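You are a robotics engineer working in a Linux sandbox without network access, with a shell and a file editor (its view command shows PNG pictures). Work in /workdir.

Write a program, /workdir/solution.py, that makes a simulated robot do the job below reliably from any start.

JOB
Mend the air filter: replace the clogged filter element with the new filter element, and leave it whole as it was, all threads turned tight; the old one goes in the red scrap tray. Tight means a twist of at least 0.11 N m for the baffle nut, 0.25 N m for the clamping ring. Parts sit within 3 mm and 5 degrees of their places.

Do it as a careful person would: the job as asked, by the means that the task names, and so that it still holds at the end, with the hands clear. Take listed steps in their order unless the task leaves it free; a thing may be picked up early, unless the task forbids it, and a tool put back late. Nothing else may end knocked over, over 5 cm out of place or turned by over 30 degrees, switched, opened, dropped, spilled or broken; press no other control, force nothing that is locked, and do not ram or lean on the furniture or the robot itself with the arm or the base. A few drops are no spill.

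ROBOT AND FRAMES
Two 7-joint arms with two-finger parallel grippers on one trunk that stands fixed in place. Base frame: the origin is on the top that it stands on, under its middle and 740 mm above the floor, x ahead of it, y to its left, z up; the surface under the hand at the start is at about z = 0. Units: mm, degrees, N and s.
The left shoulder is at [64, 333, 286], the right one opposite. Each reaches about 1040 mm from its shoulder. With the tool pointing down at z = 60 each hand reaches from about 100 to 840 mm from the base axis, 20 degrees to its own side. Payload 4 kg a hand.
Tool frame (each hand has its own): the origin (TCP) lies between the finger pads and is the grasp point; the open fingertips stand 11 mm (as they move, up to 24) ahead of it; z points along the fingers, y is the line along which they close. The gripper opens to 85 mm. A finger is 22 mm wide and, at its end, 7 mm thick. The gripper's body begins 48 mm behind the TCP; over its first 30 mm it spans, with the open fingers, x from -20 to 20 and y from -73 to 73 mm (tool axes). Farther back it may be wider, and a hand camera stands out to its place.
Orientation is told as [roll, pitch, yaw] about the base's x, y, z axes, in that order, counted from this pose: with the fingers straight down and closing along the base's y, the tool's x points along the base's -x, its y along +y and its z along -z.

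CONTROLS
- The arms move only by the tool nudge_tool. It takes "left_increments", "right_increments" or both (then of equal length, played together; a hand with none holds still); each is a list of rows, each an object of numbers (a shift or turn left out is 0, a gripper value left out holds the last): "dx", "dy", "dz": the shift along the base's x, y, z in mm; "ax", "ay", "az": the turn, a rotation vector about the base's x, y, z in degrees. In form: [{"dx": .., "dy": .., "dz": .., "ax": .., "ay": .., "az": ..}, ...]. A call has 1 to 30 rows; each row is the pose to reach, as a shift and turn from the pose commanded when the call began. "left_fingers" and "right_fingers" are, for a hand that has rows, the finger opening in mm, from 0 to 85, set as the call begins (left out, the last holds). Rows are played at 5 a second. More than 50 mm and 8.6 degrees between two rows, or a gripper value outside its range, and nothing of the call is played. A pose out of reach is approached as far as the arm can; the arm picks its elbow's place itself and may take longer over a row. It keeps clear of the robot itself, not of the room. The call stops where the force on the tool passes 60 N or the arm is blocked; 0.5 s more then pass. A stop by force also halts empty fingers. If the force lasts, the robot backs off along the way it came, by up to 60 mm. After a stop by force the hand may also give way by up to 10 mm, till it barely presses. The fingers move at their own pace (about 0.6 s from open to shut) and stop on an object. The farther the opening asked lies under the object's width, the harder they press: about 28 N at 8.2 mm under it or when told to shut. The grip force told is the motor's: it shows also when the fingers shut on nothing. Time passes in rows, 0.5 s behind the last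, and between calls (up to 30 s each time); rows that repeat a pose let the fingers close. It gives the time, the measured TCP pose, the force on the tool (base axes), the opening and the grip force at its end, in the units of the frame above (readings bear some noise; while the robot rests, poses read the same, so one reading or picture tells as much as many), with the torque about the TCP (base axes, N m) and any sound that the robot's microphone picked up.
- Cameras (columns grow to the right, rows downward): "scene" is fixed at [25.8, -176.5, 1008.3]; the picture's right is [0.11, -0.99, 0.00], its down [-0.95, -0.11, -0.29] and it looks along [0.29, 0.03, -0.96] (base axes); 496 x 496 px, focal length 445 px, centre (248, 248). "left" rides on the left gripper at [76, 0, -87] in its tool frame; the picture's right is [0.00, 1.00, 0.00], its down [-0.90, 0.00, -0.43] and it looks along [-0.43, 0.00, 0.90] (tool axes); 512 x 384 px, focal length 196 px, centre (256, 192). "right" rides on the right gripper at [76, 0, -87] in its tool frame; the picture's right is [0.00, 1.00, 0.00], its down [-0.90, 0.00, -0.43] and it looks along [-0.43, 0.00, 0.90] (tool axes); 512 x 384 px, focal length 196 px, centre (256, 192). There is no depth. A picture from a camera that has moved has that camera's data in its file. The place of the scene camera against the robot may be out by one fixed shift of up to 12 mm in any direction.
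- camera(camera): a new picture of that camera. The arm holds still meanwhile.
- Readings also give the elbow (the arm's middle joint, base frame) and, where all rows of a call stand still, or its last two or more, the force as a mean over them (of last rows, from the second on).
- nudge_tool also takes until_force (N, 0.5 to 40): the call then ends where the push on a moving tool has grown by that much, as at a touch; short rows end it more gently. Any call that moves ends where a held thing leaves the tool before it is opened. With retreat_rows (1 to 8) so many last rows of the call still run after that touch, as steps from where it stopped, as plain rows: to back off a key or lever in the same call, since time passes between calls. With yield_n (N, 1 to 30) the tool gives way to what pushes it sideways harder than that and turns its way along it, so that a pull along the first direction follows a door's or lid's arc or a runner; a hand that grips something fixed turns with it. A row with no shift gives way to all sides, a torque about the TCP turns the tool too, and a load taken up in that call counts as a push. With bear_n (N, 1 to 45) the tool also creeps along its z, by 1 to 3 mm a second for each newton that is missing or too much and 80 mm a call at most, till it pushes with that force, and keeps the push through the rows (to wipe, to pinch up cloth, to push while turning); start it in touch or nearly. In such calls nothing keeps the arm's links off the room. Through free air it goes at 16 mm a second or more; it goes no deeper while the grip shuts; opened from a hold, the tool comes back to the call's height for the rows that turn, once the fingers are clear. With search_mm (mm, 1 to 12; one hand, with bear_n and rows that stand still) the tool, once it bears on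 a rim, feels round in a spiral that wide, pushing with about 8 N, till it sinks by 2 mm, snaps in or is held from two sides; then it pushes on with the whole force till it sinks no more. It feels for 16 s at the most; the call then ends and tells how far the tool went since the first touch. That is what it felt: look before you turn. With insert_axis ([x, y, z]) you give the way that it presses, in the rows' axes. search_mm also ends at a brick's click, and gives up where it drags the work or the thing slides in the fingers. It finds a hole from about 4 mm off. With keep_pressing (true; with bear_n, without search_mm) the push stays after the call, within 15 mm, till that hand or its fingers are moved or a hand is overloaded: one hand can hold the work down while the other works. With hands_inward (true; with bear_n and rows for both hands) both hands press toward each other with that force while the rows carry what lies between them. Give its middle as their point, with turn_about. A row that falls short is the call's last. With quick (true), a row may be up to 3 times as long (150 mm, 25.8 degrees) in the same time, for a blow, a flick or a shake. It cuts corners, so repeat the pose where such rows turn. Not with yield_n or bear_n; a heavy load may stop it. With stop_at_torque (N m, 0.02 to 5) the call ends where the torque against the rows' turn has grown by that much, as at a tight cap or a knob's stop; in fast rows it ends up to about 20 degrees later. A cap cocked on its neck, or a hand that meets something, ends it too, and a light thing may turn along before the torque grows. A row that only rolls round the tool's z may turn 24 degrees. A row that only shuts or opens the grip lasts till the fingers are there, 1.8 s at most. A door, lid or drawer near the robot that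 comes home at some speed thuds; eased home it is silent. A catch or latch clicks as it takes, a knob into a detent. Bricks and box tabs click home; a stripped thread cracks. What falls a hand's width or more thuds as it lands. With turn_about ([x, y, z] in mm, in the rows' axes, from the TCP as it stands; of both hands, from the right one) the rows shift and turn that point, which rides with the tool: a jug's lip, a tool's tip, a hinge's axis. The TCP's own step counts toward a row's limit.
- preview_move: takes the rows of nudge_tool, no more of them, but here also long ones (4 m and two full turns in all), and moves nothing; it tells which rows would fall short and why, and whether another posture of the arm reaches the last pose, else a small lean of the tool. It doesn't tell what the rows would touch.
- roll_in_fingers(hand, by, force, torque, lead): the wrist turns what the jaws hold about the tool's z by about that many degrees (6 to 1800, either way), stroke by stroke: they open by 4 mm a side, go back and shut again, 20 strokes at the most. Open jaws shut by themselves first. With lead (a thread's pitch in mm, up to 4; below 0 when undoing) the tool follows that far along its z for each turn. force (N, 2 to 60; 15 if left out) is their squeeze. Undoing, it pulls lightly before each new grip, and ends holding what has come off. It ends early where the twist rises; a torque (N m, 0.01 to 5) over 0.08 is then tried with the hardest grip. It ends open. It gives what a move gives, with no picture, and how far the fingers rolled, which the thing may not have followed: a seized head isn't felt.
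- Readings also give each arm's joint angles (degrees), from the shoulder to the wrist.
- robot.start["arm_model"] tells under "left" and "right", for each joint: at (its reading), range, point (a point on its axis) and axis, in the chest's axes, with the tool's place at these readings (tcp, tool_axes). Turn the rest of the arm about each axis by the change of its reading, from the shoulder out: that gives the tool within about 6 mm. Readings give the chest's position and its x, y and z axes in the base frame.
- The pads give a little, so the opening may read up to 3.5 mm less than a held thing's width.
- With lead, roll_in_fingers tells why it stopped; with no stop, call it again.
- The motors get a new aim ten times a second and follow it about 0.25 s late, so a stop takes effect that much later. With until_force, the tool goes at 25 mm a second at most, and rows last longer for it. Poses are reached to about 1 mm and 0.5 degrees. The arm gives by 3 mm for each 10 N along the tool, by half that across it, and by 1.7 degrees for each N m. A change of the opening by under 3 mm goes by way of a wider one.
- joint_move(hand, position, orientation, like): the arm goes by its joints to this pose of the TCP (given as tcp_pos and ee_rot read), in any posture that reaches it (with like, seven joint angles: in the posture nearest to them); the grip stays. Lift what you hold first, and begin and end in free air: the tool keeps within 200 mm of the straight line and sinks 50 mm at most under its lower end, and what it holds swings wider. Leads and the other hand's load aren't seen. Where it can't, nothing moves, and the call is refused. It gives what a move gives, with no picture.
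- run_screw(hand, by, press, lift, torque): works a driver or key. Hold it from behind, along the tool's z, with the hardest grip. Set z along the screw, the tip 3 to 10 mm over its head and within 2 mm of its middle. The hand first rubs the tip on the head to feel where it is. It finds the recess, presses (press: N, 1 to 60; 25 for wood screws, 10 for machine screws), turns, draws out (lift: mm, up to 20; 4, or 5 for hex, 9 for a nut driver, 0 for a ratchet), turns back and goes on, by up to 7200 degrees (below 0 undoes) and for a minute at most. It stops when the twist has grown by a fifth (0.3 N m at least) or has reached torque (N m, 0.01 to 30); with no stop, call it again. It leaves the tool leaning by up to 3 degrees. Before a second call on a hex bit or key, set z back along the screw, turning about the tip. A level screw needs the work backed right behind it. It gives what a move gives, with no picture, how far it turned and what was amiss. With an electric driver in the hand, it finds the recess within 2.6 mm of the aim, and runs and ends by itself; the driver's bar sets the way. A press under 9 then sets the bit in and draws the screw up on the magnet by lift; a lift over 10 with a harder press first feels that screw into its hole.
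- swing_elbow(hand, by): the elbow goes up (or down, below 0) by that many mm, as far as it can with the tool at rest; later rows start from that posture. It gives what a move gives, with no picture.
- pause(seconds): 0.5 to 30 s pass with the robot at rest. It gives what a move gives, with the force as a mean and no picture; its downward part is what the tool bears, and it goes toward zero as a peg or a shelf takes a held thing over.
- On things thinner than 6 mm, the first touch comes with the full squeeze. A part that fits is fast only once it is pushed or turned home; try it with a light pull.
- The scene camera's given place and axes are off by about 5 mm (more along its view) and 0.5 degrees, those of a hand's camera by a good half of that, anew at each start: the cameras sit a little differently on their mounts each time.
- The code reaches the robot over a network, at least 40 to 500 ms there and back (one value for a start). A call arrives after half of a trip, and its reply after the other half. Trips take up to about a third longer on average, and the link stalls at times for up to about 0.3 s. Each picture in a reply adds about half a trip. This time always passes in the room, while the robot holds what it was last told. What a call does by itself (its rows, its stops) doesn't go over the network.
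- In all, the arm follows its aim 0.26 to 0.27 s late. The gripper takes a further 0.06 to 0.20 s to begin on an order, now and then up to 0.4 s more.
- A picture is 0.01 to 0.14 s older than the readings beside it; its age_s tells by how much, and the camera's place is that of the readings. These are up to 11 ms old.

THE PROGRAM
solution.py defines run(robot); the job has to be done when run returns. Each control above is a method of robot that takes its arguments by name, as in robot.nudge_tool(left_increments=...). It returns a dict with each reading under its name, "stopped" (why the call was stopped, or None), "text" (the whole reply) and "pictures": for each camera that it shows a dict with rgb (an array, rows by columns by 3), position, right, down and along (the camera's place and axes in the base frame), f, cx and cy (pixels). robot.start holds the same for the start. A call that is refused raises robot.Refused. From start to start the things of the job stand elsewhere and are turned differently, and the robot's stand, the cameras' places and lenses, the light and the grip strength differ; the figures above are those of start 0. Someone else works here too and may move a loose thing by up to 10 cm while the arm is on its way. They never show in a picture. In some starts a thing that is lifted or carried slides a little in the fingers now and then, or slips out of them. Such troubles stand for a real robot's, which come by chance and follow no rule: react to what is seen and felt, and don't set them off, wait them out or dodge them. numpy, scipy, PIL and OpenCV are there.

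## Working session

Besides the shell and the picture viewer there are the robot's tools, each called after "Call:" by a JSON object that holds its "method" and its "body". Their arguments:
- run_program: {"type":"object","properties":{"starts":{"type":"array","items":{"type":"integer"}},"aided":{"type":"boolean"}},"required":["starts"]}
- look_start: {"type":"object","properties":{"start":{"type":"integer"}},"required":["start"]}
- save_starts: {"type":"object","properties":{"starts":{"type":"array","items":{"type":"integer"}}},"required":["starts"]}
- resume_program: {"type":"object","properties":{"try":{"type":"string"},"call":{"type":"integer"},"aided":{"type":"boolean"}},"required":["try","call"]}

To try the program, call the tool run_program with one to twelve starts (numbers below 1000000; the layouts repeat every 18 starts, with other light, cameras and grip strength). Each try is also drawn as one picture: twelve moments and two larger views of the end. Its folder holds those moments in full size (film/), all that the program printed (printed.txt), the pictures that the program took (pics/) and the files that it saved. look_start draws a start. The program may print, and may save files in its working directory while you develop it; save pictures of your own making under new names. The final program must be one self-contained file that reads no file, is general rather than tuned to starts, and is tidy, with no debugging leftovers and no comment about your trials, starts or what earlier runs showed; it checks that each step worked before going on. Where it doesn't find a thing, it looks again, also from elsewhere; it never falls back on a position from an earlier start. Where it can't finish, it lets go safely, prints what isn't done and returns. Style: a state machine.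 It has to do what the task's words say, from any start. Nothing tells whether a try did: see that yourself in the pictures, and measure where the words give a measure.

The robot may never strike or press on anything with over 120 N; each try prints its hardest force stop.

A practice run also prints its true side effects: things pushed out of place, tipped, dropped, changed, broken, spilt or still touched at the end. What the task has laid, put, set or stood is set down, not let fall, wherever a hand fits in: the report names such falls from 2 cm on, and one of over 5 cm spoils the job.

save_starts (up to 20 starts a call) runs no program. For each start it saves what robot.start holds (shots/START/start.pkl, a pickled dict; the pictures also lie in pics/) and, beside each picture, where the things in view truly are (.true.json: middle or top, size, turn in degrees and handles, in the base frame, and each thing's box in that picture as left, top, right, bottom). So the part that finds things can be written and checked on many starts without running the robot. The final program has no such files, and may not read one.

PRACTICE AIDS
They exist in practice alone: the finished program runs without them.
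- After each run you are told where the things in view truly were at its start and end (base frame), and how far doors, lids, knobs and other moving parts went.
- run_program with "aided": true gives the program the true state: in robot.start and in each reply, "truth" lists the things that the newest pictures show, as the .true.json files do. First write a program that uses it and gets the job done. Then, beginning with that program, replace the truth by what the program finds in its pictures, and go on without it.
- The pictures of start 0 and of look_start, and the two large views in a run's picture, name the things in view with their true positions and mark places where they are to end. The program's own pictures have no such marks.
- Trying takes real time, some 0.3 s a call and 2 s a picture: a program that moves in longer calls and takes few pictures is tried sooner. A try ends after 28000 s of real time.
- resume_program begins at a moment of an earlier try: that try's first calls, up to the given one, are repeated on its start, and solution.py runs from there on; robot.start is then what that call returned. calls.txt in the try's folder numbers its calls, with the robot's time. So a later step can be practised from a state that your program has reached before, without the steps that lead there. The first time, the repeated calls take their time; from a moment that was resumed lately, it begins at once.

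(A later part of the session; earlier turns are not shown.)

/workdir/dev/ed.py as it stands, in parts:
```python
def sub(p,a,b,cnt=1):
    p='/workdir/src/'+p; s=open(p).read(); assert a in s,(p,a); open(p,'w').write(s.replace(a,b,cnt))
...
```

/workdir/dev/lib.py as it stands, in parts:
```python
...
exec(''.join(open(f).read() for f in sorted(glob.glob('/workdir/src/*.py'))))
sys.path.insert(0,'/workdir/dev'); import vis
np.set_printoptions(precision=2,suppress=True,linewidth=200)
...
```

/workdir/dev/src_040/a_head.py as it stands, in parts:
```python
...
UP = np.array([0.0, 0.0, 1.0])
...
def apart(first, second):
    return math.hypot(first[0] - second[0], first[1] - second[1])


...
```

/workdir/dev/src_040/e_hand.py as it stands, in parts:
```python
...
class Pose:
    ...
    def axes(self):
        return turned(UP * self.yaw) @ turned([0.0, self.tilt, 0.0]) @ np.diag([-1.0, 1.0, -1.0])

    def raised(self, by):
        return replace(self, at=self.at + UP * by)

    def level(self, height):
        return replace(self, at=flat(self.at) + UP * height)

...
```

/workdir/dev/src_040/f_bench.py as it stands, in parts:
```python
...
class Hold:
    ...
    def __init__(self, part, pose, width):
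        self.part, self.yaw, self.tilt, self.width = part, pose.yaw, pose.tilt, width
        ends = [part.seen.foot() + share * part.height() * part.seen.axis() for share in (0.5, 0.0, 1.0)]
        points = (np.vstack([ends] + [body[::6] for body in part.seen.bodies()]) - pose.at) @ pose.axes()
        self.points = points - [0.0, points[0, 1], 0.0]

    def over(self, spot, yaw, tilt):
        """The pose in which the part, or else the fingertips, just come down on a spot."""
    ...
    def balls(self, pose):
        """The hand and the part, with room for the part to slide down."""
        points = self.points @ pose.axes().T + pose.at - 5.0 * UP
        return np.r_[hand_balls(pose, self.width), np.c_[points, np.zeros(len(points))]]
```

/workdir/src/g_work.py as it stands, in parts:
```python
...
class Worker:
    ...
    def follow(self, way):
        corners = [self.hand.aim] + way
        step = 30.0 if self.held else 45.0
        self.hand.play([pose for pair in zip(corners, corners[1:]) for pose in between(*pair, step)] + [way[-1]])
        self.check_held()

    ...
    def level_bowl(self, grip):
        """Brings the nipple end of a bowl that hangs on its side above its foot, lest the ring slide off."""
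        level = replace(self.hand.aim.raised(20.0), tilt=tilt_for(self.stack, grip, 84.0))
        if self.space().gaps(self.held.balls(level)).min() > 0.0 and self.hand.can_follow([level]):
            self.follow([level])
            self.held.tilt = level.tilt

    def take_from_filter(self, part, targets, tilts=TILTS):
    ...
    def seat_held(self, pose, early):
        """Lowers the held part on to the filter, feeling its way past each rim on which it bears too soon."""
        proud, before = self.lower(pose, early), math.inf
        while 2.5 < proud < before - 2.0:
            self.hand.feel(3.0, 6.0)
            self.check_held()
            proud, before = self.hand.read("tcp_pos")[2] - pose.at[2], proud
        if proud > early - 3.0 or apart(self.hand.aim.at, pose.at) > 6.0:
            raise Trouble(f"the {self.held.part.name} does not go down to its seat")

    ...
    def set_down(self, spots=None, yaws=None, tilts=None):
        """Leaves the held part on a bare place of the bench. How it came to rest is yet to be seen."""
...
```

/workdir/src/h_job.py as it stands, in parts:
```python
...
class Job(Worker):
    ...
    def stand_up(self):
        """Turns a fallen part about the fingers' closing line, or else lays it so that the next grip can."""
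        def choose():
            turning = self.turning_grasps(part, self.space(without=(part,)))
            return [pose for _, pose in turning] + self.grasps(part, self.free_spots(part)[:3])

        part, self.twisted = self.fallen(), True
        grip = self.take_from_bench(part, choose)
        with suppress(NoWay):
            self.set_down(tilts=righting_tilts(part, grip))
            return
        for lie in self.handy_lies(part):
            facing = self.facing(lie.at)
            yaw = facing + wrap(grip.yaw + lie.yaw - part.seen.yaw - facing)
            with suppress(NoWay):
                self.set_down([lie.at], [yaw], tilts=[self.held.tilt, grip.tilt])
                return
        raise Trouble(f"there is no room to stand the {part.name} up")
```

```bash
cd /workdir; cat src/c_view* src/d_find* src/e_hand*; cat dev/foot.py dev/x9.py
```

```text
# ---------------------------------------------------------------- pictures

def ramp(values, low, high):
    return np.clip((values - low) / (high - low), 0.0, 1.0).astype(np.float32)


class View:
    """A picture, its camera's place, and how much each pixel looks like each material."""

    def __init__(self, picture, opening=None, mount=np.zeros(6)):
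        self.rgb = picture["rgb"].astype(np.float32)
        self.focal = picture["f"]
        self.centre = np.array([picture["cx"], picture["cy"]]) - 0.5
        self.told = (np.array(picture["position"], float),
                     np.array([picture["right"], picture["down"], picture["along"]], float).T)
        self.remount(mount)
        self.clear = self._unhidden(opening)
        self._tell_materials()

    def remount(self, mount):
        """Corrects the camera's place by a shift and a turn in its own axes."""
        origin, axes = self.told
        self.origin = origin + axes @ mount[:3]
        self.axes = axes @ turned(mount[3:])

    def _unhidden(self, opening):
        rows, columns = np.indices(self.rgb.shape[:2])
        if opening is None:
            return np.ones(rows.shape, np.float32)
        aside = np.abs(columns - self.centre[0]) / self.focal
        below = (rows - self.centre[1]) / self.focal
        over_fingers = below < 0.07 + 0.6 * np.maximum(0.0, aside - 0.46)
        between_fingers = (aside < opening / 272.0 - 0.03) & (below < 0.55)
        return (over_fingers | between_fingers).astype(np.float32)

    def _tell_materials(self):
        """Colours are judged against the bench's wood, which takes out the camera's cast."""
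        logs = np.log(cv2.GaussianBlur(self.rgb, (0, 0), 0.7) + 6.0)
        warm, yellow, light = logs[..., 0] - logs[..., 1], logs[..., 1] - logs[..., 2], logs.mean(axis=2)
        woody = ((light > 4.0) & (warm + yellow > 0.39) & (np.abs(warm - 0.22) < 0.14)
                 & (np.abs(yellow - 0.34) < 0.14))
        if woody.sum() < 200:
            warm, yellow, light = warm - 0.2, yellow - 0.32, light - 4.9
        else:
            counts, warms, yellows = np.histogram2d(warm[woody], yellow[woody], 28, ((0.08, 0.36), (0.2, 0.48)))
            i, j = np.unravel_index(cv2.GaussianBlur(counts, (0, 0), 2.0).argmax(), counts.shape)
            woody &= np.hypot(warm - warms[i], yellow - yellows[j]) < 0.08
            warm, yellow, light = (channel - np.median(channel[woody]) for channel in (warm, yellow, light))
        pale = -0.55 * warm - 0.83 * yellow
        streak = cv2.morphologyEx(light, cv2.MORPH_BLACKHAT, np.ones((9, 9), np.uint8))
        self.shares = {"red": ramp(np.minimum(warm, warm - yellow + 0.1), 0.14, 0.34),
                       "bronze": ramp(np.minimum(yellow, yellow - warm + 0.14), 0.08, 0.2),
                       "grey": ramp(pale, 0.09, 0.21),
                       "dark": ramp(-light, 0.95, 1.35)}
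        self.shares["foreign"] = np.max(list(self.shares.values()), axis=0)
        self.shares["bare"] = ((self.shares["foreign"] < 0.4) & (streak < 0.32)).astype(np.float32)
        self.shares["depth"] = -light / 0.8
        self.shares["brown"] = np.maximum(self.shares["bronze"], ramp(-light, 0.6, 1.0) * (1.0 - self.shares["red"]))
        self.shares["plain"] = self.shares["foreign"] * (1.0 - self.shares["red"])
        self.shares["blue"] = ramp(pale, 0.38, 0.52)
        self.shares["sooty"] = ramp(-light - np.maximum(warm, 0.0), 0.55, 0.95)

    def material(self, name):
        return self.shares[name] * self.clear

    def project(self, points):
        local = (np.asarray(points) - self.origin) @ self.axes
        return self.centre + self.focal * local[..., :2] / np.maximum(local[..., 2:], 1.0)

    def at_height(self, pixel, height):
        ray = self.axes @ np.append((np.asarray(pixel) - self.centre) / self.focal, 1.0)
        return self.origin + ray * (height - self.origin[2]) / min(ray[2], -1e-3)

    @staticmethod
    def sample(image, pixels):
        """The image's values at these pixels, 0 outside it."""
        where = np.moveaxis(pixels[..., ::-1], -1, 0)
        return ndimage.map_coordinates(image, where, order=1, mode="constant")

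    def mask(self, bodies, grow=0):
        image = np.zeros(self.rgb.shape[:2], np.uint8)
        for body in bodies:
            hull = cv2.convexHull(np.clip(self.project(body), -4000, 4000).astype(np.float32))
            cv2.fillConvexPoly(image, np.round(hull * 16).astype(np.int32), 1, shift=4)
        if grow:
            image = cv2.dilate(image, cv2.getStructuringElement(cv2.MORPH_ELLIPSE, (2 * grow + 1,) * 2))
        return image > 0

    def outline(self, bodies, hidden_by=()):
        """Points on the visible outline of these bodies, with its outward normals in the picture."""
        shapes = [self.project(body).astype(np.float32) for body in list(bodies) + list(hidden_by)]
        hulls = [cv2.convexHull(shape, returnPoints=False).ravel() for shape in shapes]
        points, normals = [], []
        for index, body in enumerate(bodies):
            shape, hull = shapes[index], hulls[index]
            others = [(shapes[k][hulls[k]], 0.0 if k < len(bodies) else -3.0)
                      for k in range(len(shapes)) if k != index]
            for start, end in zip(hull, np.roll(hull, -1)):
                side = shape[end] - shape[start]
                length = float(np.hypot(*side))
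                if not 1e-3 < length < 2000.0:
                    continue
                count = max(1, round(length / 2.0))
                for share in (np.arange(count) + 0.5) / count:
                    pixel = tuple(float(v) for v in shape[start] + share * side)
                    if all(cv2.pointPolygonTest(other, pixel, True) < margin for other, margin in others):
                        points.append(body[start] + share * (body[end] - body[start]))
                        normals.append([side[1] / length, -side[0] / length])
        return np.reshape(points, (-1, 3)), np.reshape(normals, (-1, 2))

    def edges(self, points, normals, material, reach):
        """Where the material ends along each normal: pixels, and which of them were found."""
        pixels = self.project(points)
        steps = np.arange(-reach - 2.5, reach + 2.6, 0.5)
        lines = pixels[:, None] + steps[:, None] * normals[:, None]
        drop = ndimage.correlate1d(self.sample(material, lines), [0.2] * 5 + [0.0] + [-0.2] * 5, mode="nearest")
        best = (drop - 0.02 * np.abs(steps))[:, 5:-5].argmax(axis=1) + 5
        found = drop[np.arange(len(best)), best] > 0.4
        across = np.linspace(-2.5, 2.5, 11)
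        lines = pixels[:, None] + (steps[best][:, None] + across)[..., None] * normals[:, None]
        colours = np.stack([self.sample(self.rgb[..., k], lines) for k in range(3)], axis=-1)
        inner, outer = colours[:, :2].mean(axis=1), colours[:, -2:].mean(axis=1)
        contrast = inner - outer
        share = np.einsum("nkc,nc->nk", colours - outer[:, None], contrast)
        share /= np.maximum((contrast ** 2).sum(axis=1), 1.0)[:, None]
        offsets = steps[best] + np.clip(5.5 * (np.clip(share, -0.2, 1.2).mean(axis=1) - 0.5), -1.5, 1.5)
        found &= self.sample(self.clear, lines).min(axis=1) > 0.99
        return pixels + offsets[:, None] * normals, found


# ---------------------------------------------------------------- finding things

def likely_places(view, shape, patch, material, centre, span, hidden_by, count):
    """Places and turns at which a patch of the shape stands out from its surroundings."""
    size = float(np.linalg.norm(patch[:, :2], axis=1).max())
    cell = 3.0 if size > 40.0 else 1.5
    ticks = np.arange(-span - size, span + size + cell, cell)
    grid = np.stack(np.broadcast_arrays(ticks[:, None], ticks, patch[0, 2]), axis=-1) + centre
    seen = view.sample(view.material(material) * ~view.mask(hidden_by), view.project(grid))
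    half = int((size + 10.0) / cell) + 1
    scores = []
    for yaw in shape.yaws():
        corners = (patch @ turned(UP * yaw).T)[:, 1::-1] / cell + half
        inside = np.zeros((2 * half + 1,) * 2, np.uint8)
        cv2.fillConvexPoly(inside, cv2.convexHull(np.round(corners).astype(np.int32)), 1)
        gap = ndimage.distance_transform_edt(1 - inside) * cell
        around = (gap > 2.0) & (gap < 10.0)
        kernel = inside / inside.sum() - around / around.sum()
        scores.append(cv2.filter2D(seen, -1, kernel.astype(np.float32), borderType=cv2.BORDER_CONSTANT))
    best = np.max(scores, axis=0)
    peaks = np.argwhere((best == ndimage.maximum_filter(best, half)) & (best > 0.25))
    peaks = sorted(peaks.tolist(), key=lambda peak: -best[tuple(peak)])[:count]
    turns = np.argmax(scores, axis=0)
    return [Sighting(shape, flat(grid[i, j]) + UP * centre[2], shape.yaws()[turns[i, j]]) for i, j in peaks]


def trace(view, thing, covers, reach):
    """The thing's visible outline and hole: model points, normals, pixels of the edges, and which were found."""
    parts = []
    for bodies, material in ((thing.shape.bodies, thing.shape.material), (thing.shape.holes, "depth")):
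        points, normals = view.outline(placed(bodies, thing.at, thing.yaw), covers)
        visible = view.sample(view.clear, view.project(points) + 3.0 * normals) > 0.99
        points, normals = points[visible], normals[visible]
        parts.append((points, normals, *view.edges(points, normals, view.material(material), reach)))
    return [np.concatenate(arrays) for arrays in zip(*parts)]


def fit(view, guess, hidden_by=(), reaches=(7, 4, 2, 2)):
    """Moves a guess on its level until its outline lies on the picture's edges, and scores it."""
    thing, shape = replace(guess, score=0.0), guess.shape
    for reach in reaches:
        covers = hidden_by(thing.at, thing.yaw) if callable(hidden_by) else hidden_by
        points, normals, pixels, found = trace(view, thing, covers, reach)
        if found.sum() < 10 or np.linalg.eigvalsh(normals[found].T @ normals[found])[0] < 2.5:
            return thing
        offsets = points[found] - thing.at

        def misses(change):
            moved = offsets @ turned(UP * change[2]).T + thing.at + flat(change)
            gaps = ((view.project(moved) - pixels[found]) * normals[found]).sum(axis=1)
            return np.r_[gaps, change[2] * (0.01 if shape.period else 10.0)]

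        solved = least_squares(misses, np.zeros(3), loss="cauchy" if reach < 3 else "soft_l1", f_scale=0.7)
        thing = Sighting(shape, thing.at + flat(solved.x), thing.yaw + (solved.x[2] if shape.period else 0.0))
    whole = view.mask(thing.bodies())
    inside = whole & ~view.mask(covers) & (view.clear > 0)
    if inside.sum() > 0.25 * whole.sum():
        on_edge = np.exp(-0.5 * (solved.fun[:-1] / 1.3) ** 2).sum() / len(found)
        thing.score = float(on_edge * min(1.0, view.material(shape.material)[inside].mean() / shape.fill))
    if shape.badge:
        thing.score *= float(view.material(shape.badge)[view.mask(thing.bodies()[-1:], grow=1)].max(initial=0.0))
    return thing


def search(view, shapes, centre, span, hidden_by=(), count=5):
    """Sightings of any of these shapes within span of centre, on its level, the best first."""
    plain = () if callable(hidden_by) else hidden_by
    fits = [fit(view, replace(guess, yaw=guess.yaw + extra), hidden_by)
            for shape in shapes for patch in shape.patches
            for guess in likely_places(view, shape, *patch, centre, span, plain, count)
            for extra in np.arange(0.0, shape.period or 1.0, 90.0)]
    return sorted((found for found in fits if apart(found.at, centre) <= 1.42 * span), key=lambda found: -found.score)


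def tower(at, yaw):
    """What stands on the filter's plate when the filter is whole."""
    return placed(HEAD_BODIES[1:], at, yaw) + placed(STACK_BODIES, at + UP * STACK_SEAT)


def find_filter(views, centre, span):
    """The plate that bears the filter's blue head, or None. One with a brass nipple over it goes first."""
    found = []
    for view in views:
        for plate in search(view, [PLATE], centre, span, tower, count=8):
            head = view.mask(placed(HEAD_BODIES[1:2], plate.at, plate.yaw))
            nipple = view.mask(placed(NIPPLE.bodies, plate.at + UP * STACK_SEAT), grow=3)
            if plate.score > 0.7 and view.material("blue")[head].mean() > 0.13:
                found.append((plate.score + 0.2 * view.material("bronze")[nipple].max(initial=0.0), plate))
    return max(found, key=lambda entry: entry[0])[1] if found else None


def calibrate(views, plate):
    """Fits the filter's place and the error of the hand camera's mount to views from several sides."""
    state = np.r_[plate.at[:2], plate.yaw, np.zeros(9)]
    for reach in (8, 5, 3, 2, 2):
        at, traces = flat(state), []
        for view in views:
            view.remount(state[3:9])
            for kind, bodies, covers, material in (
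                    (0, placed(PLATE.bodies, at, state[2]), tower(at, state[2]), "grey"),
                    (1, placed(NIPPLE.bodies, at + UP * STACK_SEAT), (), "bronze")):
                points, normals = view.outline(bodies, covers)
                pixels, found = view.edges(points, normals, view.material(material), reach)
                own = (points[found] - at) @ turned(UP * state[2])
                traces.append((view, kind, own, normals[found], pixels[found]))

        def misses(values):
            gaps = []
            for view, kind, own, normals, pixels in traces:
                view.remount(values[3:9])
                moved = own @ turned(UP * values[2]).T + flat(values) + UP * kind * values[11]
                gaps.append(((view.project(moved) - pixels) * normals).sum(axis=1) + values[9 + kind])
            return np.concatenate(gaps + [values[3:] * [0.4, 0.4, 0.4, 4.0, 4.0, 4.0, 1.0, 1.0, 0.5]])

        state = least_squares(misses, state, loss="soft_l1", f_scale=0.3).x
    nipples = sum(len(pixels) >= 4 for _, kind, _, _, pixels in traces if kind == 1)
    if nipples < 3 or (np.abs(misses(state)) < 1.0).sum() < 60 * len(views):
        raise Trouble("the views of the filter do not agree")
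    return Sighting(PLATE, flat(state), state[2]), state[3:9]


# ---------------------------------------------------------------- moving a hand

ARM_GIVE = 0.3      # mm for each N along the tool


@dataclass(frozen=True)
class Pose:
    """The TCP, the turn about the vertical, and the lean about the fingers' closing line."""
    at: np.ndarray
    yaw: float
    tilt: float = 0.0

    def axes(self):
        return turned(UP * self.yaw) @ turned([0.0, self.tilt, 0.0]) @ np.diag([-1.0, 1.0, -1.0])

    def raised(self, by):
        return replace(self, at=self.at + UP * by)

    def level(self, height):
        return replace(self, at=flat(self.at) + UP * height)

    def numbers(self):
        return np.r_[self.at, self.yaw, self.tilt]


def between(start, end, step=45.0, turn=8.0):
    """Evenly spaced poses after start, up to end."""
    change = end.numbers() - start.numbers()
    count = max(1, math.ceil(max(np.linalg.norm(change[:3]) / step, math.hypot(*change[3:]) / turn) - 1e-6))
    rows = start.numbers() + np.outer(np.arange(1, count + 1) / count, change)
    return [Pose(row[:3], row[3], row[4]) for row in rows]


class Hand:
    def __init__(self, robot, side):
        self.robot, self.side = robot, side
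        self.reply = robot.start
        self.aim = Pose(self.read("tcp_pos"), self.read("ee_rot")[2], self.read("ee_rot")[1])
        self.opening = float(self.read("width"))
        joints = np.array(robot.start["arm_model"][side]["point"]) + robot.start["chest position"]
        self.shoulder = np.r_[joints[0, :2], joints[1, 2]]

    def read(self, name):
        return np.array(self.reply[f"{self.side}_{name}"], float)

    def measured(self):
        _, tilt, yaw = self.read("ee_rot")
        return Pose(self.read("tcp_pos"), self.aim.yaw + wrap(yaw - self.aim.yaw), tilt)

    def twist(self, axis):
        """How hard the hand turns what it holds clockwise, about the upright through this point."""
        lever = (self.read("tcp_pos") - axis) / 1000.0
        return float((self.read("ft_torque") + np.cross(lever, self.read("force")))[2])

    def _rows(self, poses):
        rows, turn = [], np.zeros(3)
        for pose in poses:
            short = Rotation.from_matrix(pose.axes() @ self.aim.axes().T).as_rotvec(degrees=True)
            long = short - 360.0 * short / max(np.linalg.norm(short), 1.0)
            turn = long if np.linalg.norm(long - turn) < np.linalg.norm(short - turn) else short
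            rows.append(self._row(pose.at - self.aim.at, turn))
        return rows

    @staticmethod
    def _row(shift, turn):
        return dict(zip(("dx", "dy", "dz", "ax", "ay", "az"), map(float, np.r_[shift, turn])))

    def _nudge(self, rows, **options):
        self.reply = self.robot.nudge_tool(**{f"{self.side}_increments": rows}, **options)

    def play(self, poses, fingers=None, **options):
        """Runs through the poses. True if a touch or twist that was asked for ended it."""
        if fingers is not None:
            self.opening = options[f"{self.side}_fingers"] = float(fingers)
        poses = list(poses)
        while poses:
            count = 1
            while count < min(30, len(poses)) and abs(poses[count].yaw - self.aim.yaw) < 165.0:
                count += 1
            batch, poses = poses[:count], poses[count:]
            self._nudge(self._rows(batch), **options)
            stop = self.reply["stopped"]
            if stop or "out of reach" in self.reply["text"]:
                self.aim = self._got_to(batch) if stop and "asked" in stop else self.measured()
                if stop and "asked" in stop:
                    return True
                raise Trouble(stop or "a pose was out of the arm's reach")
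            self.aim = batch[-1]
        return False

    def _got_to(self, poses):
        line = [pose for start, end in zip([self.aim] + poses, poses) for pose in between(start, end, 0.2, 0.2)]
        yaw = self.read("ee_rot")[2]
        return min(line, key=lambda pose: math.hypot(np.linalg.norm(pose.at - self.read("tcp_pos")),
                                                     wrap(pose.yaw - yaw)))

    def go(self, pose, step=45.0, turn=8.0, rest=0, **options):
        return self.play(between(self.aim, pose, step, turn) + [pose] * rest, **options)

    def can_follow(self, poses):
        """Whether the arm gets through these poses without meeting a limit or the robot itself."""
        for scale in (1.0, 1.5, 2.2, 3.3, 5.0):
            line = [pose for pair in zip([self.aim] + poses, poses) for pose in between(*pair, 60 * scale, 15 * scale)]
            if len(line) <= 30:
                break
        try:
            reply = self.robot.preview_move(**{f"{self.side}_increments": self._rows(line)})
        except self.robot.Refused:
            return False
        return "fall short" not in reply["text"]

    def jump(self, pose, like):
        """Goes by the joints, for a change of the wrist's posture."""
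        try:
            self.reply = self.robot.joint_move(hand=self.side, position=[float(v) for v in pose.at],
                                               orientation=[0.0, float(pose.tilt), float(wrap(pose.yaw))],
                                               like=[float(v) for v in like])
        except self.robot.Refused as refusal:
            raise Trouble(str(refusal)) from None
        self.aim = pose
        if self.reply["stopped"]:
            self.aim = self.measured()
            raise Trouble(self.reply["stopped"])

    def settle(self, within=0.8, tries=4):
        """Trims the commanded pose until the measured one is where it was meant to be."""
        for _ in range(tries):
            shift = self.aim.at - self.read("tcp_pos")
            axes = Rotation.from_euler("xyz", self.read("ee_rot"), degrees=True).as_matrix() @ np.diag([-1, 1, -1])
            turn = Rotation.from_matrix(self.aim.axes() @ axes.T).as_rotvec(degrees=True)
            if math.hypot(*shift[:2]) < within and abs(shift[2]) < 1.2 and np.linalg.norm(turn) < 0.7:
                return
            self._nudge([self._row(0.7 * np.clip(shift, -5, 5), 0.7 * np.clip(turn, -3, 3))] * 2)
            if self.reply["stopped"]:
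                self.aim = self.measured()
                raise Trouble(self.reply["stopped"])

    def fingers(self, opening, rest=3):
        """Sets the fingers and gives the width that they come to."""
        self.play([self.aim] * rest, fingers=opening)
        return float(self.read("width"))

    def feel(self, width, force):
        """Presses down and feels round in a spiral for the hole or the seat, and then eases off."""
        self._nudge(self._rows([self.aim] * 3), bear_n=force, search_mm=width, insert_axis=[0.0, 0.0, -1.0])
        self._nudge([self._row(UP * ARM_GIVE * max(0.0, self.read("force")[2]), np.zeros(3))] * 2)
        self.aim = replace(self.aim, at=self.read("tcp_pos"))




# ---- dev logging
_run = run
RESUME = globals().get('RESUME')
def run(robot):
    import sys, traceback, time, builtins, pickle, io, base64, zlib
    log = open('log.txt', 'w')
    last = {}
    SKIP = ('run', '_nudge', 'play', 'go', '<module>', 'call', '<lambda>', '_run_module_as_main', '_run_code', 'main', 'wrapped', '<genexpr>')
    def f1(v): return str([round(float(a), 1) for a in v]).replace(' ', '')
    class Proxy:
        start = robot.start; Refused = robot.Refused; n = RESUME[2] if RESUME else 0
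        def __getattr__(self, name):
            def call(**kw):
                who = [f.name for f in traceback.extract_stack()[:-1] if f.name not in SKIP]
                who = '>'.join(who[-3:]); Proxy.n += 1
                try: r = getattr(robot, name)(**kw)
                except Exception as e:
                    print(Proxy.n, who, name, 'REFUSED', e, file=log, flush=True); raise
                if name == 'preview_move':
                    if 'short' in r['text']: print(Proxy.n, who, 'preview', r['text'][:150], file=log, flush=True)
                    return r
                ch = []
                for x in r.get('truth', []):
                    if 'centre' in x and any(k in x['name'] for k in ('filter', 'nut', 'ring', 'guard', 'scrap')):
                        v = [int(a) for a in (*x['centre'], x['yaw'], x['tilt'])]
                        if last.get(x['name']) != v: ch.append(x['name'].split()[0][:3] + x['name'].split()[-1][:3] + str(v).replace(' ', '')); last[x['name']] = v
                if name == 'camera':
                    print(Proxy.n, who, 'PIC', *ch, file=log, flush=True); return r
                ex = [l[:90] for l in r['text'].split('\n') if not l.startswith(('left_', 'right', 'chest', 'time_s', 'left joints', ' '))]
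                print(Proxy.n, int(r['time_s']), who, f1(r['left_tcp_pos']), f1(r['left_ee_rot']), 'w', r['left_width'], 'F', f1(r['left_force']), 'Tz', r['left_ft_torque'][2], *ch, *ex, file=log, flush=True)
                return r
            return call
    globals()['print'] = lambda *a, **k: (builtins.print(*a, **k), None if 'file' in k else builtins.print('##', *a, file=log, flush=True))
    globals()['note'] = lambda *a: builtins.print('##', *a, file=log, flush=True)
    proxy = Proxy()
    names = {id(v): k for k, v in globals().items() if isinstance(v, (Shape, type)) and getattr(v, '__module__', Shape.__module__) == Shape.__module__}
    class P(pickle.Pickler):
        def persistent_id(self, o): return 'robot' if o is proxy else names.get(id(o))
    class U(pickle.Unpickler):
        def persistent_load(self, k): return proxy if k == 'robot' else globals()[k]
    def checkpoint(name):
        plain = getattr(Job, name)
        def wrapped(self):
            note('STATE', name, 'after call', Proxy.n)
            keep = self.hand.reply, self.other.reply
            self.hand.reply, self.other.reply = ({k: v for k, v in r.items() if k not in ('pictures', 'truth', 'arm_model')} for r in keep)
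            try:
                b = io.BytesIO(); P(b).dump(self); open(f'state_{Proxy.n}_{name}.pkl', 'wb').write(zlib.compress(b.getvalue()))
            except Exception as e: note('no checkpoint', e)
            self.hand.reply, self.other.reply = keep
            return plain(self)
        wrapped.__name__ = name
        setattr(Job, name, wrapped)
    for name in ('survey', 'undo_ring', 'remove_stack', 'remove_nut', 'retrieve', 'stand_up', 'untwist', 'move_awkward', 'scrap_old', 'fit_new', 'start_nut', 'tighten_nut', 'fit_stack', 'tighten_ring', 'finish', 'recover', 'give_up'):
        if hasattr(Job, name): checkpoint(name)
    for name in ('go_over',):
        def costed(self, part, poses, plain=Worker.go_over):
            pose = plain(self, part, poses); sp = self.space(without=(part,))
            note('take', part.name[:5], 'lean', part.seen.shape.lean, f1(part.seen.at), round(part.seen.yaw), 'score', round(part.seen.score, 2), 'cost', round(sp.crowding(hand_balls(pose, part.opening))), 'of', len(poses)); return pose
        Worker.go_over = costed
    def sighted(self, part, near, looks, plain=Worker.sight):
        ok = plain(self, part, near, looks)
        if part.place == 'astray' or not ok: note('sight', part.name[:5], ok, 'lean', part.seen.shape.lean, f1(part.seen.at), round(part.seen.yaw), round(part.seen.score, 2))
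        return ok
    Worker.sight = sighted
    try:
        if RESUME:
            job = U(io.BytesIO(zlib.decompress(base64.b64decode(RESUME[0])))).load()
            if 'patch_job' in globals(): patch_job(job)
            first = [getattr(job, RESUME[1])]; plain_next = job.next_state
            def once():
                del job.next_state
                return first[0]
            job.next_state = once
            job.run()
        else:
            _run(proxy)
    except Exception:
        note(traceback.format_exc()); raise


import random
_follow = Worker.follow
PLAN = {}
def follow(self, way):
    if 'rnd' not in PLAN:
        PLAN['rnd'] = rnd = random.Random(float(self.robot.start['left_tcp_pos'][0]) + SEED)
        PLAN['drops'] = rnd.sample(CHOICES, NDROPS)
    if self.held and not self.held.part.seen.shape.lean:
        part = self.held.part
        key = part.name[:3] + str(int(self.old.place in ('tray', 'gone')))
        if key in PLAN['drops']:
            PLAN['drops'].remove(key)
            grip = self.hand.opening
            if key[:3] != 'baf' and PLAN['rnd'].random() < 0.15:
                spots = self.free_spots(part); PLAN['rnd'].shuffle(spots)
                pose, spot = self.bring_over(spots, tilts=[self.hand.aim.tilt + 58.0, 58.0])
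                self.hand.go(pose.raised(12.0)); note('FORCED TIP', key, self.hand.aim.at.round())
                self.hand.fingers(self.held.width + 30, rest=6); self.hand.go(pose.raised(70.0))
            else:
                corners = [self.hand.aim] + way
                line = [pose for pair in zip(corners, corners[1:]) for pose in between(*pair, 30.0)]
                k = PLAN['rnd'].randrange(1, max(2, len(line) - 2))
                self.hand.play(line[:k]); note('FORCED DROP', key, self.hand.aim.at.round())
                self.hand.play(line[k:k + 4] + [line[k:k + 4][-1]] * 4, fingers=self.held.width + 14)
            self.hand.fingers(grip)
            self.check_held()
    _follow(self, way)
Worker.follow = follow
SEED, NDROPS, CHOICES = 11, 1, ['bow0', 'bow1']
```

```bash
cd /workdir; cp -r src dev/src_041; cat > /tmp/e42.py <<'EOF'
import sys; sys.path.insert(0,'/workdir/dev')
from ed import *
sub('f_bench.py','''        self.points = points - [0.0, points[0, 1], 0.0]
''','''        self.points = points - [0.0, points[0, 1], 0.0]
        self.droop = 0.35 if part.seen.shape.lean else 0.0
''')
sub('f_bench.py','''        """The hand and the part, with room for the part to slide down."""
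        points = self.points @ pose.axes().T + pose.at - 5.0 * UP
        return''','''        """The hand and the part, with room for the part to slide down or, if it is held on its side, to droop."""
        points = self.points @ pose.axes().T
        points += pose.at - np.outer(5.0 + self.droop * np.linalg.norm(points[:, :2], axis=1), UP)
        return''')
sub('g_work.py','''            self.follow([level])
            self.held.tilt = level.tilt
''','''            self.follow([level])
''')
sub('h_job.py','''self.set_down([lie.at], [yaw], tilts=[self.held.tilt, grip.tilt])''','''self.set_down([lie.at], [yaw])''')
sub('g_work.py','apart(self.hand.aim.at, pose.at) > 6.0','apart(self.hand.aim.at, pose.at) > 8.0')
EOF
python3 /tmp/e42.py; grep -n "held.balls\|self.balls(" src/*.py; dev/lg 041_504 1 400 2>/dev/null | grep -n "FORCED\|STATE\|##" | head -40; ls runs | tail -14
```

```text
src/g_work.py:87:        return self.held.balls(pose) if self.held else hand_balls(pose, self.hand.opening)
src/g_work.py:102:                    cost = 4.0 * max(space.crowding(self.balls(pose)) for pose in line) + extra + 0.05 * height
src/g_work.py:241:                    cost = 4.0 * space.crowding(self.balls(pose)) + space.crowding(np.c_[sight, np.full(9, 8.0)])
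src/g_work.py:378:        if self.space().gaps(self.held.balls(level)).min() > 0.0 and self.hand.can_follow([level]):
040_start448
040_start449
041_start504
041_start505
041_start507
041_start509
041_start511
041_start512
041_start513
041_start514
041_start515
041_start518
041_start520
041_start521
```

```bash
cd /workdir; cat > /tmp/e43.py <<'EOF'
import sys; sys.path.insert(0,'/workdir/dev')
from ed import *
sub('g_work.py','level = replace(self.hand.aim.raised(20.0), tilt=','level = replace(self.hand.aim.raised(45.0), tilt=')
EOF
python3 /tmp/e43.py; dev/build.sh dev/x9.py; awk 'length>120' src/*.py | wc -l
```

```text
1752 solution.py
0
```

Call:
{"method": "run_program", "body": {"starts": [504,511,505,512,513,514,515,518], "aided": true}}

```text
start 504: the program ran to its end; ended at 670 s after 300 calls; force stops 0; side effects: none; picture: runs/042_start504/film.png
truly, at the start (base frame, mm): new filter element middle [288.0, -291.0, 16.0], turned 36.0 degrees; filter bowl middle [200.0, -250.0, 111.0], turned -90.0 degrees; bowl guard middle [200.0, -250.0, 97.0], turned -90.0 degrees; baffle nut middle [200.0, -250.0, 106.0], turned -90.0 degrees; clamping ring middle [200.0, -250.0, 68.0], turned -90.0 degrees; red scrap tray top [260.0, -385.0, 4.0], turned -90.0 degrees; piping chart middle [544.0, 200.0, 133.0], turned -90.0 degrees; leaflet middle [509.0, -246.0, 133.0], turned -93.0 degrees; scrap tray middle [260.0, -385.0, 13.0], turned -90.0 degrees; black tube plug middle [241.0, -44.0, 7.0], turned -90.0 degrees
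truly, at the end (base frame, mm): new filter element middle [288.0, -291.0, 16.0], turned 36.0 degrees; filter bowl middle [125.0, -175.0, 51.0], turned 165.0 degrees; bowl guard middle [125.0, -175.0, 26.0], turned 165.0 degrees; baffle nut middle [200.0, -250.0, 106.0], turned -90.0 degrees; clamping ring middle [124.0, -175.0, 10.0], turned 143.0 degrees; clogged filter element middle [200.0, -250.0, 80.0], turned -90.0 degrees; red scrap tray top [260.0, -385.0, 4.0], turned -90.0 degrees; blue tube plug middle [189.0, -53.0, 7.0], turned -90.0 degrees; black tube plug middle [241.0, -44.0, 7.0], turned -90.0 degrees; black tube plug middle [137.0, -41.0, 7.0], turned -90.0 degrees; blue tube plug middle [85.0, -51.0, 7.0], turned -90.0 degrees; scrap tray middle [260.0, -385.0, 13.0], turned -90.0 degrees; leaflet middle [509.0, -246.0, 133.0], turned -93.0 degrees
remove_stack: the bowl with its guard and ring slipped out of the fingers
retrieve: the fingers did not close on the bowl with its guard and ring
retrieve: the fingers did not close on the bowl with its guard and ring
retrieve: the fingers did not close on the bowl with its guard and ring
retrieve: the fingers did not close on the bowl with its guard and ring
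retrieve: the fingers did not close on the bowl with its guard and ring
Not done: the clogged element is not in the scrap tray; the new element is not in the filter; the baffle nut has not been tightened on it; the clamping ring has not been tightened again.

start 511: the program ran to its end; ended at 855 s after 422 calls; force stops 0; side effects: none; picture: runs/042_start511/film.png
truly, at the start (base frame, mm): new filter element middle [300.0, -283.0, 16.0], turned 77.0 degrees; filter bowl middle [200.0, -300.0, 111.0], turned -90.0 degrees; bowl guard middle [200.0, -300.0, 97.0], turned -90.0 degrees; baffle nut middle [200.0, -300.0, 106.0], turned -90.0 degrees; clamping ring middle [200.0, -300.0, 68.0], turned -90.0 degrees; red scrap tray top [260.0, -435.0, 4.0], turned -90.0 degrees; leaflet middle [527.0, -299.0, 133.0], turned -89.0 degrees; piping chart middle [544.0, 150.0, 133.0], turned -90.0 degrees; black tube plug middle [241.0, -94.0, 7.0], turned -90.0 degrees; scrap tray middle [260.0, -435.0, 13.0], turned -90.0 degrees; blue tube plug middle [189.0, -103.0, 7.0], turned -90.0 degrees; black tube plug middle [137.0, -91.0, 7.0], turned -90.0 degrees
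truly, at the end (base frame, mm): filter bowl middle [200.0, -300.0, 111.0], turned -114.0 degrees; bowl guard middle [200.0, -300.0, 97.0], turned -113.0 degrees; baffle nut middle [200.0, -300.0, 106.0], turned 94.0 degrees; clamping ring middle [200.0, -300.0, 68.0], turned -116.0 degrees; clogged filter element middle [259.0, -435.0, 20.0], turned -27.0 degrees; red scrap tray top [260.0, -435.0, 4.0], turned -90.0 degrees; blue tube plug middle [189.0, -103.0, 7.0], turned -90.0 degrees; black tube plug middle [241.0, -94.0, 7.0], turned -90.0 degrees; black tube plug middle [137.0, -91.0, 7.0], turned -90.0 degrees; blue tube plug middle [85.0, -101.0, 7.0], turned -90.0 degrees; scrap tray middle [260.0, -435.0, 13.0], turned -90.0 degrees; leaflet middle [527.0, -299.0, 133.0], turned -89.0 degrees
remove_stack: the bowl with its guard and ring slipped out of the fingers
Turned with 0.22 N m; 0.11 N m is tight.
Turned with 0.51 N m; 0.25 N m is tight.
The filter is mended.

start 505: the program ran to its end; ended at 780 s after 409 calls; force stops 0; side effects: none; picture: runs/042_start505/film.png
truly, at the start (base frame, mm): new filter element middle [299.0, -264.0, 16.0], turned 162.0 degrees; filter bowl middle [200.0, -250.0, 111.0], turned -90.0 degrees; bowl guard middle [200.0, -250.0, 97.0], turned -90.0 degrees; baffle nut middle [200.0, -250.0, 106.0], turned -90.0 degrees; clamping ring middle [200.0, -250.0, 68.0], turned -90.0 degrees; red scrap tray top [260.0, -385.0, 4.0], turned -90.0 degrees; leaflet middle [518.0, -241.0, 133.0], turned -90.0 degrees; piping chart middle [544.0, 200.0, 133.0], turned -90.0 degrees; scrap tray middle [260.0, -385.0, 13.0], turned -90.0 degrees; black tube plug middle [241.0, -44.0, 7.0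], turned -90.0 degrees
truly, at the end (base frame, mm): filter bowl middle [200.0, -250.0, 111.0], turned -85.0 degrees; bowl guard middle [200.0, -250.0, 97.0], turned -86.0 degrees; baffle nut middle [200.0, -250.0, 106.0], turned -13.0 degrees; clamping ring middle [200.0, -250.0, 68.0], turned -84.0 degrees; clogged filter element middle [261.0, -384.0, 20.0], turned 32.0 degrees; red scrap tray top [260.0, -385.0, 4.0], turned -90.0 degrees; blue tube plug middle [189.0, -53.0, 7.0], turned -90.0 degrees; black tube plug middle [241.0, -44.0, 7.0], turned -90.0 degrees; black tube plug middle [137.0, -41.0, 7.0], turned -90.0 degrees; blue tube plug middle [85.0, -51.0, 7.0], turned -90.0 degrees; scrap tray middle [260.0, -385.0, 13.0], turned -90.0 degrees; leaflet middle [518.0, -241.0, 133.0], turned -90.0 degrees
Turned with 0.21 N m; 0.11 N m is tight.
fit_stack: the bowl with its guard and ring slipped out of the fingers
Turned with 0.61 N m; 0.25 N m is tight.
The filter is mended.

start 512: the program ran to its end; ended at 916 s after 468 calls; force stops 0; side effects: none; picture: runs/042_start512/film.png
truly, at the start (base frame, mm): new filter element middle [239.0, -307.0, 16.0], turned 140.0 degrees; filter bowl middle [200.0, -200.0, 111.0], turned -90.0 degrees; bowl guard middle [200.0, -200.0, 97.0], turned -90.0 degrees; baffle nut middle [200.0, -200.0, 106.0], turned -90.0 degrees; clamping ring middle [200.0, -200.0, 68.0], turned -90.0 degrees; red scrap tray top [309.0, -193.0, 4.0], turned -27.0 degrees; leaflet middle [515.0, -194.0, 133.0], turned -91.0 degrees; piping chart middle [544.0, 250.0, 133.0], turned -90.0 degrees; black tube plug middle [241.0, 6.0, 7.0], turned -90.0 degrees; scrap tray middle [309.0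, -193.0, 13.0], turned -27.0 degrees
truly, at the end (base frame, mm): filter bowl middle [200.0, -200.0, 111.0], turned -100.0 degrees; bowl guard middle [200.0, -200.0, 97.0], turned -102.0 degrees; baffle nut middle [200.0, -200.0, 106.0], turned 8.0 degrees; clamping ring middle [200.0, -200.0, 68.0], turned -1.0 degrees; clogged filter element middle [310.0, -193.0, 20.0], turned -169.0 degrees; red scrap tray top [309.0, -193.0, 4.0], turned -27.0 degrees; scrap tray middle [309.0, -193.0, 13.0], turned -27.0 degrees; blue tube plug middle [189.0, -3.0, 7.0], turned -90.0 degrees; black tube plug middle [241.0, 6.0, 7.0], turned -90.0 degrees; black tube plug middle [137.0, 9.0, 7.0], turned -90.0 degrees; blue tube plug middle [85.0, -1.0, 7.0], turned -90.0 degrees; leaflet middle [515.0, -194.0, 133.0], turned -91.0 degrees
remove_stack: the ring still holds the bowl
Turned with 0.22 N m; 0.11 N m is tight.
fit_stack: the bowl with its guard and ring slipped out of the fingers
Turned with 0.50 N m; 0.25 N m is tight.
The filter is mended.

start 513: the program ran to its end; ended at 872 s after 426 calls; force stops 0; side effects: none; picture: runs/042_start513/film.png
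truly, at the start (base frame, mm): new filter element middle [344.0, -152.0, 16.0], turned 50.0 degrees; filter bowl middle [200.0, -250.0, 111.0], turned -90.0 degrees; bowl guard middle [200.0, -250.0, 97.0], turned -90.0 degrees; baffle nut middle [200.0, -250.0, 106.0], turned -90.0 degrees; clamping ring middle [200.0, -250.0, 68.0], turned -90.0 degrees; red scrap tray top [260.0, -385.0, 4.0], turned -90.0 degrees; leaflet middle [527.0, -254.0, 133.0], turned -90.0 degrees; scrap tray middle [260.0, -385.0, 13.0], turned -90.0 degrees
truly, at the end (base frame, mm): filter bowl middle [200.0, -250.0, 111.0], turned -70.0 degrees; bowl guard middle [200.0, -250.0, 97.0], turned -71.0 degrees; baffle nut middle [200.0, -250.0, 106.0], turned 96.0 degrees; clamping ring middle [200.0, -250.0, 68.0], turned -69.0 degrees; clogged filter element middle [261.0, -384.0, 20.0], turned 17.0 degrees; red scrap tray top [260.0, -385.0, 4.0], turned -90.0 degrees; blue tube plug middle [189.0, -53.0, 7.0], turned -90.0 degrees; black tube plug middle [241.0, -44.0, 7.0], turned -90.0 degrees; black tube plug middle [137.0, -41.0, 7.0], turned -90.0 degrees; blue tube plug middle [85.0, -51.0, 7.0], turned -90.0 degrees; scrap tray middle [260.0, -385.0, 13.0], turned -90.0 degrees; leaflet middle [527.0, -254.0, 133.0], turned -90.0 degrees
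Turned with 0.20 N m; 0.11 N m is tight.
fit_stack: the bowl with its guard and ring slipped out of the fingers
Turned with 0.49 N m; 0.25 N m is tight.
The filter is mended.

start 514: the program ran to its end; ended at 836 s after 432 calls; force stops 0; side effects: none; picture: runs/042_start514/film.png
truly, at the start (base frame, mm): new filter element middle [74.0, -202.0, 16.0], turned -51.0 degrees; filter bowl middle [200.0, -200.0, 111.0], turned -90.0 degrees; bowl guard middle [200.0, -200.0, 97.0], turned -90.0 degrees; baffle nut middle [200.0, -200.0, 106.0], turned -90.0 degrees; clamping ring middle [200.0, -200.0, 68.0], turned -90.0 degrees; red scrap tray top [260.0, -335.0, 4.0], turned -90.0 degrees; leaflet middle [529.0, -195.0, 133.0], turned -90.0 degrees; scrap tray middle [260.0, -335.0, 13.0], turned -90.0 degrees; black tube plug middle [241.0, 6.0, 7.0], turned -90.0 degrees
truly, at the end (base frame, mm): filter bowl middle [200.0, -199.0, 111.0], turned -89.0 degrees; bowl guard middle [200.0, -199.0, 97.0], turned -89.0 degrees; baffle nut middle [200.0, -200.0, 106.0], turned 155.0 degrees; clamping ring middle [200.0, -200.0, 68.0], turned -58.0 degrees; clogged filter element middle [260.0, -337.0, 20.0], turned 9.0 degrees; red scrap tray top [260.0, -335.0, 4.0], turned -90.0 degrees; blue tube plug middle [189.0, -3.0, 7.0], turned -90.0 degrees; black tube plug middle [241.0, 6.0, 7.0], turned -90.0 degrees; black tube plug middle [137.0, 9.0, 7.0], turned -90.0 degrees; blue tube plug middle [85.0, -1.0, 7.0], turned -90.0 degrees; scrap tray middle [260.0, -335.0, 13.0], turned -90.0 degrees; leaflet middle [529.0, -195.0, 133.0], turned -90.0 degrees
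remove_stack: the bowl with its guard and ring slipped out of the fingers
start_nut: the hand cannot get at the baffle nut
Turned with 0.20 N m; 0.11 N m is tight.
Turned with 0.47 N m; 0.25 N m is tight.
The filter is mended.

start 515: the program ran to its end; ended at 860 s after 391 calls; force stops 0; side effects: none; picture: runs/042_start515/film.png
truly, at the start (base frame, mm): new filter element middle [244.0, -170.0, 16.0], turned 180.0 degrees; filter bowl middle [200.0, -300.0, 111.0], turned -90.0 degrees; bowl guard middle [200.0, -300.0, 97.0], turned -90.0 degrees; baffle nut middle [200.0, -300.0, 106.0], turned -90.0 degrees; clamping ring middle [200.0, -300.0, 68.0], turned -90.0 degrees; red scrap tray top [260.0, -435.0, 4.0], turned -90.0 degrees; leaflet middle [514.0, -307.0, 133.0], turned -90.0 degrees; scrap tray middle [260.0, -435.0, 13.0], turned -90.0 degrees; piping chart middle [544.0, 150.0, 133.0], turned -90.0 degrees
truly, at the end (base frame, mm): filter bowl middle [200.0, -299.0, 111.0], turned -80.0 degrees; bowl guard middle [200.0, -300.0, 97.0], turned -78.0 degrees; baffle nut middle [200.0, -300.0, 106.0], turned 77.0 degrees; clamping ring middle [200.0, -300.0, 68.0], turned -82.0 degrees; clogged filter element middle [260.0, -434.0, 20.0], turned -58.0 degrees; red scrap tray top [260.0, -435.0, 4.0], turned -90.0 degrees; blue tube plug middle [189.0, -103.0, 7.0], turned -90.0 degrees; black tube plug middle [241.0, -94.0, 7.0], turned -90.0 degrees; black tube plug middle [137.0, -91.0, 7.0], turned -90.0 degrees; blue tube plug middle [85.0, -101.0, 7.0], turned -90.0 degrees; scrap tray middle [260.0, -435.0, 13.0], turned -90.0 degrees; leaflet middle [514.0, -307.0, 133.0], turned -90.0 degrees
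remove_stack: the bowl with its guard and ring slipped out of the fingers
Turned with 0.22 N m; 0.11 N m is tight.
Turned with 0.55 N m; 0.25 N m is tight.
The filter is mended.

start 518: the program ran to its end; ended at 814 s after 413 calls; force stops 0; side effects: none; picture: runs/042_start518/film.png
truly, at the start (base frame, mm): new filter element middle [302.0, -162.0, 16.0], turned -140.0 degrees; filter bowl middle [200.0, -300.0, 111.0], turned -90.0 degrees; bowl guard middle [200.0, -300.0, 97.0], turned -90.0 degrees; baffle nut middle [200.0, -300.0, 106.0], turned -90.0 degrees; clamping ring middle [200.0, -300.0, 68.0], turned -90.0 degrees; red scrap tray top [314.0, -280.0, 4.0], turned 0.0 degrees; leaflet middle [524.0, -310.0, 133.0], turned -90.0 degrees; scrap tray middle [314.0, -280.0, 13.0], turned 0.0 degrees
truly, at the end (base frame, mm): filter bowl middle [200.0, -300.0, 111.0], turned -98.0 degrees; bowl guard middle [201.0, -300.0, 97.0], turned -98.0 degrees; baffle nut middle [200.0, -300.0, 106.0], turned 137.0 degrees; clamping ring middle [200.0, -300.0, 68.0], turned -94.0 degrees; clogged filter element middle [316.0, -279.0, 20.0], turned 11.0 degrees; red scrap tray top [314.0, -280.0, 4.0], turned 0.0 degrees; scrap tray middle [314.0, -280.0, 13.0], turned 0.0 degrees; blue tube plug middle [189.0, -103.0, 7.0], turned -90.0 degrees; black tube plug middle [241.0, -94.0, 7.0], turned -90.0 degrees; black tube plug middle [137.0, -91.0, 7.0], turned -90.0 degrees; blue tube plug middle [85.0, -101.0, 7.0], turned -90.0 degrees; leaflet middle [524.0, -310.0, 133.0], turned -90.0 degrees
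Turned with 0.21 N m; 0.11 N m is tight.
fit_stack: the bowl with its guard and ring slipped out of the fingers
Turned with 0.53 N m; 0.25 N m is tight.
The filter is mended.
```

```bash
cd /workdir; cat dev/lg; cat dev/pm.py; grep -n "##" runs/042_start504/log.txt | cut -c1-170 | head -70
```

```text
#!/bin/bash
# lg RUN [from] [to] : compact log
f=$(ls -d /workdir/runs/$1*/ | head -1)log.txt
awk -v a=${2:-0} -v b=${3:-99999} '{ if ($1+0>0) n=$1+0; if (n>=a && n<=b) print }' $f | cut -c1-${W:-190}
import sys,glob,os
from PIL import Image, ImageDraw
run,a,b=sys.argv[1],int(sys.argv[2]),int(sys.argv[3]); mx=int(sys.argv[4]) if len(sys.argv)>4 else 16
fs=[f for f in sorted(glob.glob(f'/workdir/runs/{run}/pics/*_left.png')) if a<=int(os.path.basename(f)[:3])<=b]
print([os.path.basename(f)[:3] for f in fs]); fs=fs[:mx]
W=Image.new('RGB',(4*400,300*((len(fs)+3)//4)))
for i,f in enumerate(fs):
    m=Image.open(f).resize((400,300),Image.LANCZOS); ImageDraw.Draw(m).text((4,4),os.path.basename(f)[:3],fill=(255,255,0))
    W.paste(m,(400*(i%4),300*(i//4)))
W.save(sys.argv[5] if len(sys.argv)>5 else '/tmp/m.png')
1:## STATE survey after call 0
19:## STATE undo_ring after call 24
89:## STATE remove_stack after call 94
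92:## take bowl  lean 0.0 [200.1,-249.3,60.0] 0 score 0.0 cost 0 of 36
100:## FORCED DROP bow0 [ 200. -249.  223.]
103:## remove_stack: the bowl with its guard and ring slipped out of the fingers
104:## STATE recover after call 107
108:## STATE retrieve after call 110
116:## sight bowl  False lean 0.0 [113.4,-195.9,0.0] 0 0.0
119:## sight bowl  False lean 0.0 [113.4,-195.9,0.0] 0 0.0
123:## sight bowl  False lean 0.0 [113.4,-195.9,0.0] 0 0.0
126:## sight bowl  False lean 0.0 [113.4,-195.9,0.0] 0 0.0
129:## sight bowl  False lean 0.0 [113.4,-195.9,0.0] 0 0.0
132:## sight bowl  False lean 0.0 [113.4,-195.9,0.0] 0 0.0
135:## sight bowl  False lean 0.0 [113.4,-195.9,0.0] 0 0.0
138:## take bowl  lean 0.0 [200.1,-249.3,60.0] 0 score 0.0 cost 0 of 36
143:## retrieve: the fingers did not close on the bowl with its guard and ring
144:## STATE recover after call 146
147:## STATE retrieve after call 148
155:## sight bowl  False lean 0.0 [200.1,-249.3,60.0] 0 0.0
158:## sight bowl  False lean 0.0 [200.1,-249.3,60.0] 0 0.0
162:## sight bowl  False lean 0.0 [200.1,-249.3,60.0] 0 0.0
165:## sight bowl  False lean 0.0 [200.1,-249.3,60.0] 0 0.0
168:## sight bowl  False lean 0.0 [200.1,-249.3,60.0] 0 0.0
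171:## sight bowl  False lean 0.0 [200.1,-249.3,60.0] 0 0.0
174:## sight bowl  False lean 0.0 [200.1,-249.3,60.0] 0 0.0
177:## take bowl  lean 0.0 [200.1,-249.3,60.0] 0 score 0.0 cost 0 of 36
182:## retrieve: the fingers did not close on the bowl with its guard and ring
183:## STATE recover after call 184
186:## STATE retrieve after call 186
194:## sight bowl  False lean 0.0 [200.1,-249.3,60.0] 0 0.0
197:## sight bowl  False lean 0.0 [200.1,-249.3,60.0] 0 0.0
201:## sight bowl  False lean 0.0 [200.1,-249.3,60.0] 0 0.0
204:## sight bowl  False lean 0.0 [200.1,-249.3,60.0] 0 0.0
207:## sight bowl  False lean 0.0 [200.1,-249.3,60.0] 0 0.0
210:## sight bowl  False lean 0.0 [200.1,-249.3,60.0] 0 0.0
213:## sight bowl  False lean 0.0 [200.1,-249.3,60.0] 0 0.0
216:## take bowl  lean 0.0 [200.1,-249.3,60.0] 0 score 0.0 cost 0 of 36
221:## retrieve: the fingers did not close on the bowl with its guard and ring
222:## STATE recover after call 222
225:## STATE retrieve after call 224
233:## sight bowl  False lean 0.0 [200.1,-249.3,60.0] 0 0.0
236:## sight bowl  False lean 0.0 [200.1,-249.3,60.0] 0 0.0
240:## sight bowl  False lean 0.0 [200.1,-249.3,60.0] 0 0.0
243:## sight bowl  False lean 0.0 [200.1,-249.3,60.0] 0 0.0
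246:## sight bowl  False lean 0.0 [200.1,-249.3,60.0] 0 0.0
249:## sight bowl  False lean 0.0 [200.1,-249.3,60.0] 0 0.0
252:## sight bowl  False lean 0.0 [200.1,-249.3,60.0] 0 0.0
255:## take bowl  lean 0.0 [200.1,-249.3,60.0] 0 score 0.0 cost 0 of 36
260:## retrieve: the fingers did not close on the bowl with its guard and ring
261:## STATE recover after call 260
264:## STATE retrieve after call 262
272:## sight bowl  False lean 0.0 [200.1,-249.3,60.0] 0 0.0
275:## sight bowl  False lean 0.0 [200.1,-249.3,60.0] 0 0.0
279:## sight bowl  False lean 0.0 [200.1,-249.3,60.0] 0 0.0
282:## sight bowl  False lean 0.0 [200.1,-249.3,60.0] 0 0.0
285:## sight bowl  False lean 0.0 [200.1,-249.3,60.0] 0 0.0
288:## sight bowl  False lean 0.0 [200.1,-249.3,60.0] 0 0.0
291:## sight bowl  False lean 0.0 [200.1,-249.3,60.0] 0 0.0
294:## take bowl  lean 0.0 [200.1,-249.3,60.0] 0 score 0.0 cost 0 of 36
297:## retrieve: the fingers did not close on the bowl with its guard and ring
298:## STATE finish after call 296
299:## STATE recover after call 296
303:## Not done: the clogged element is not in the scrap tray; the new element is not in the filter; the baffle nut has not been tightened on it; the clamping ring has no
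```

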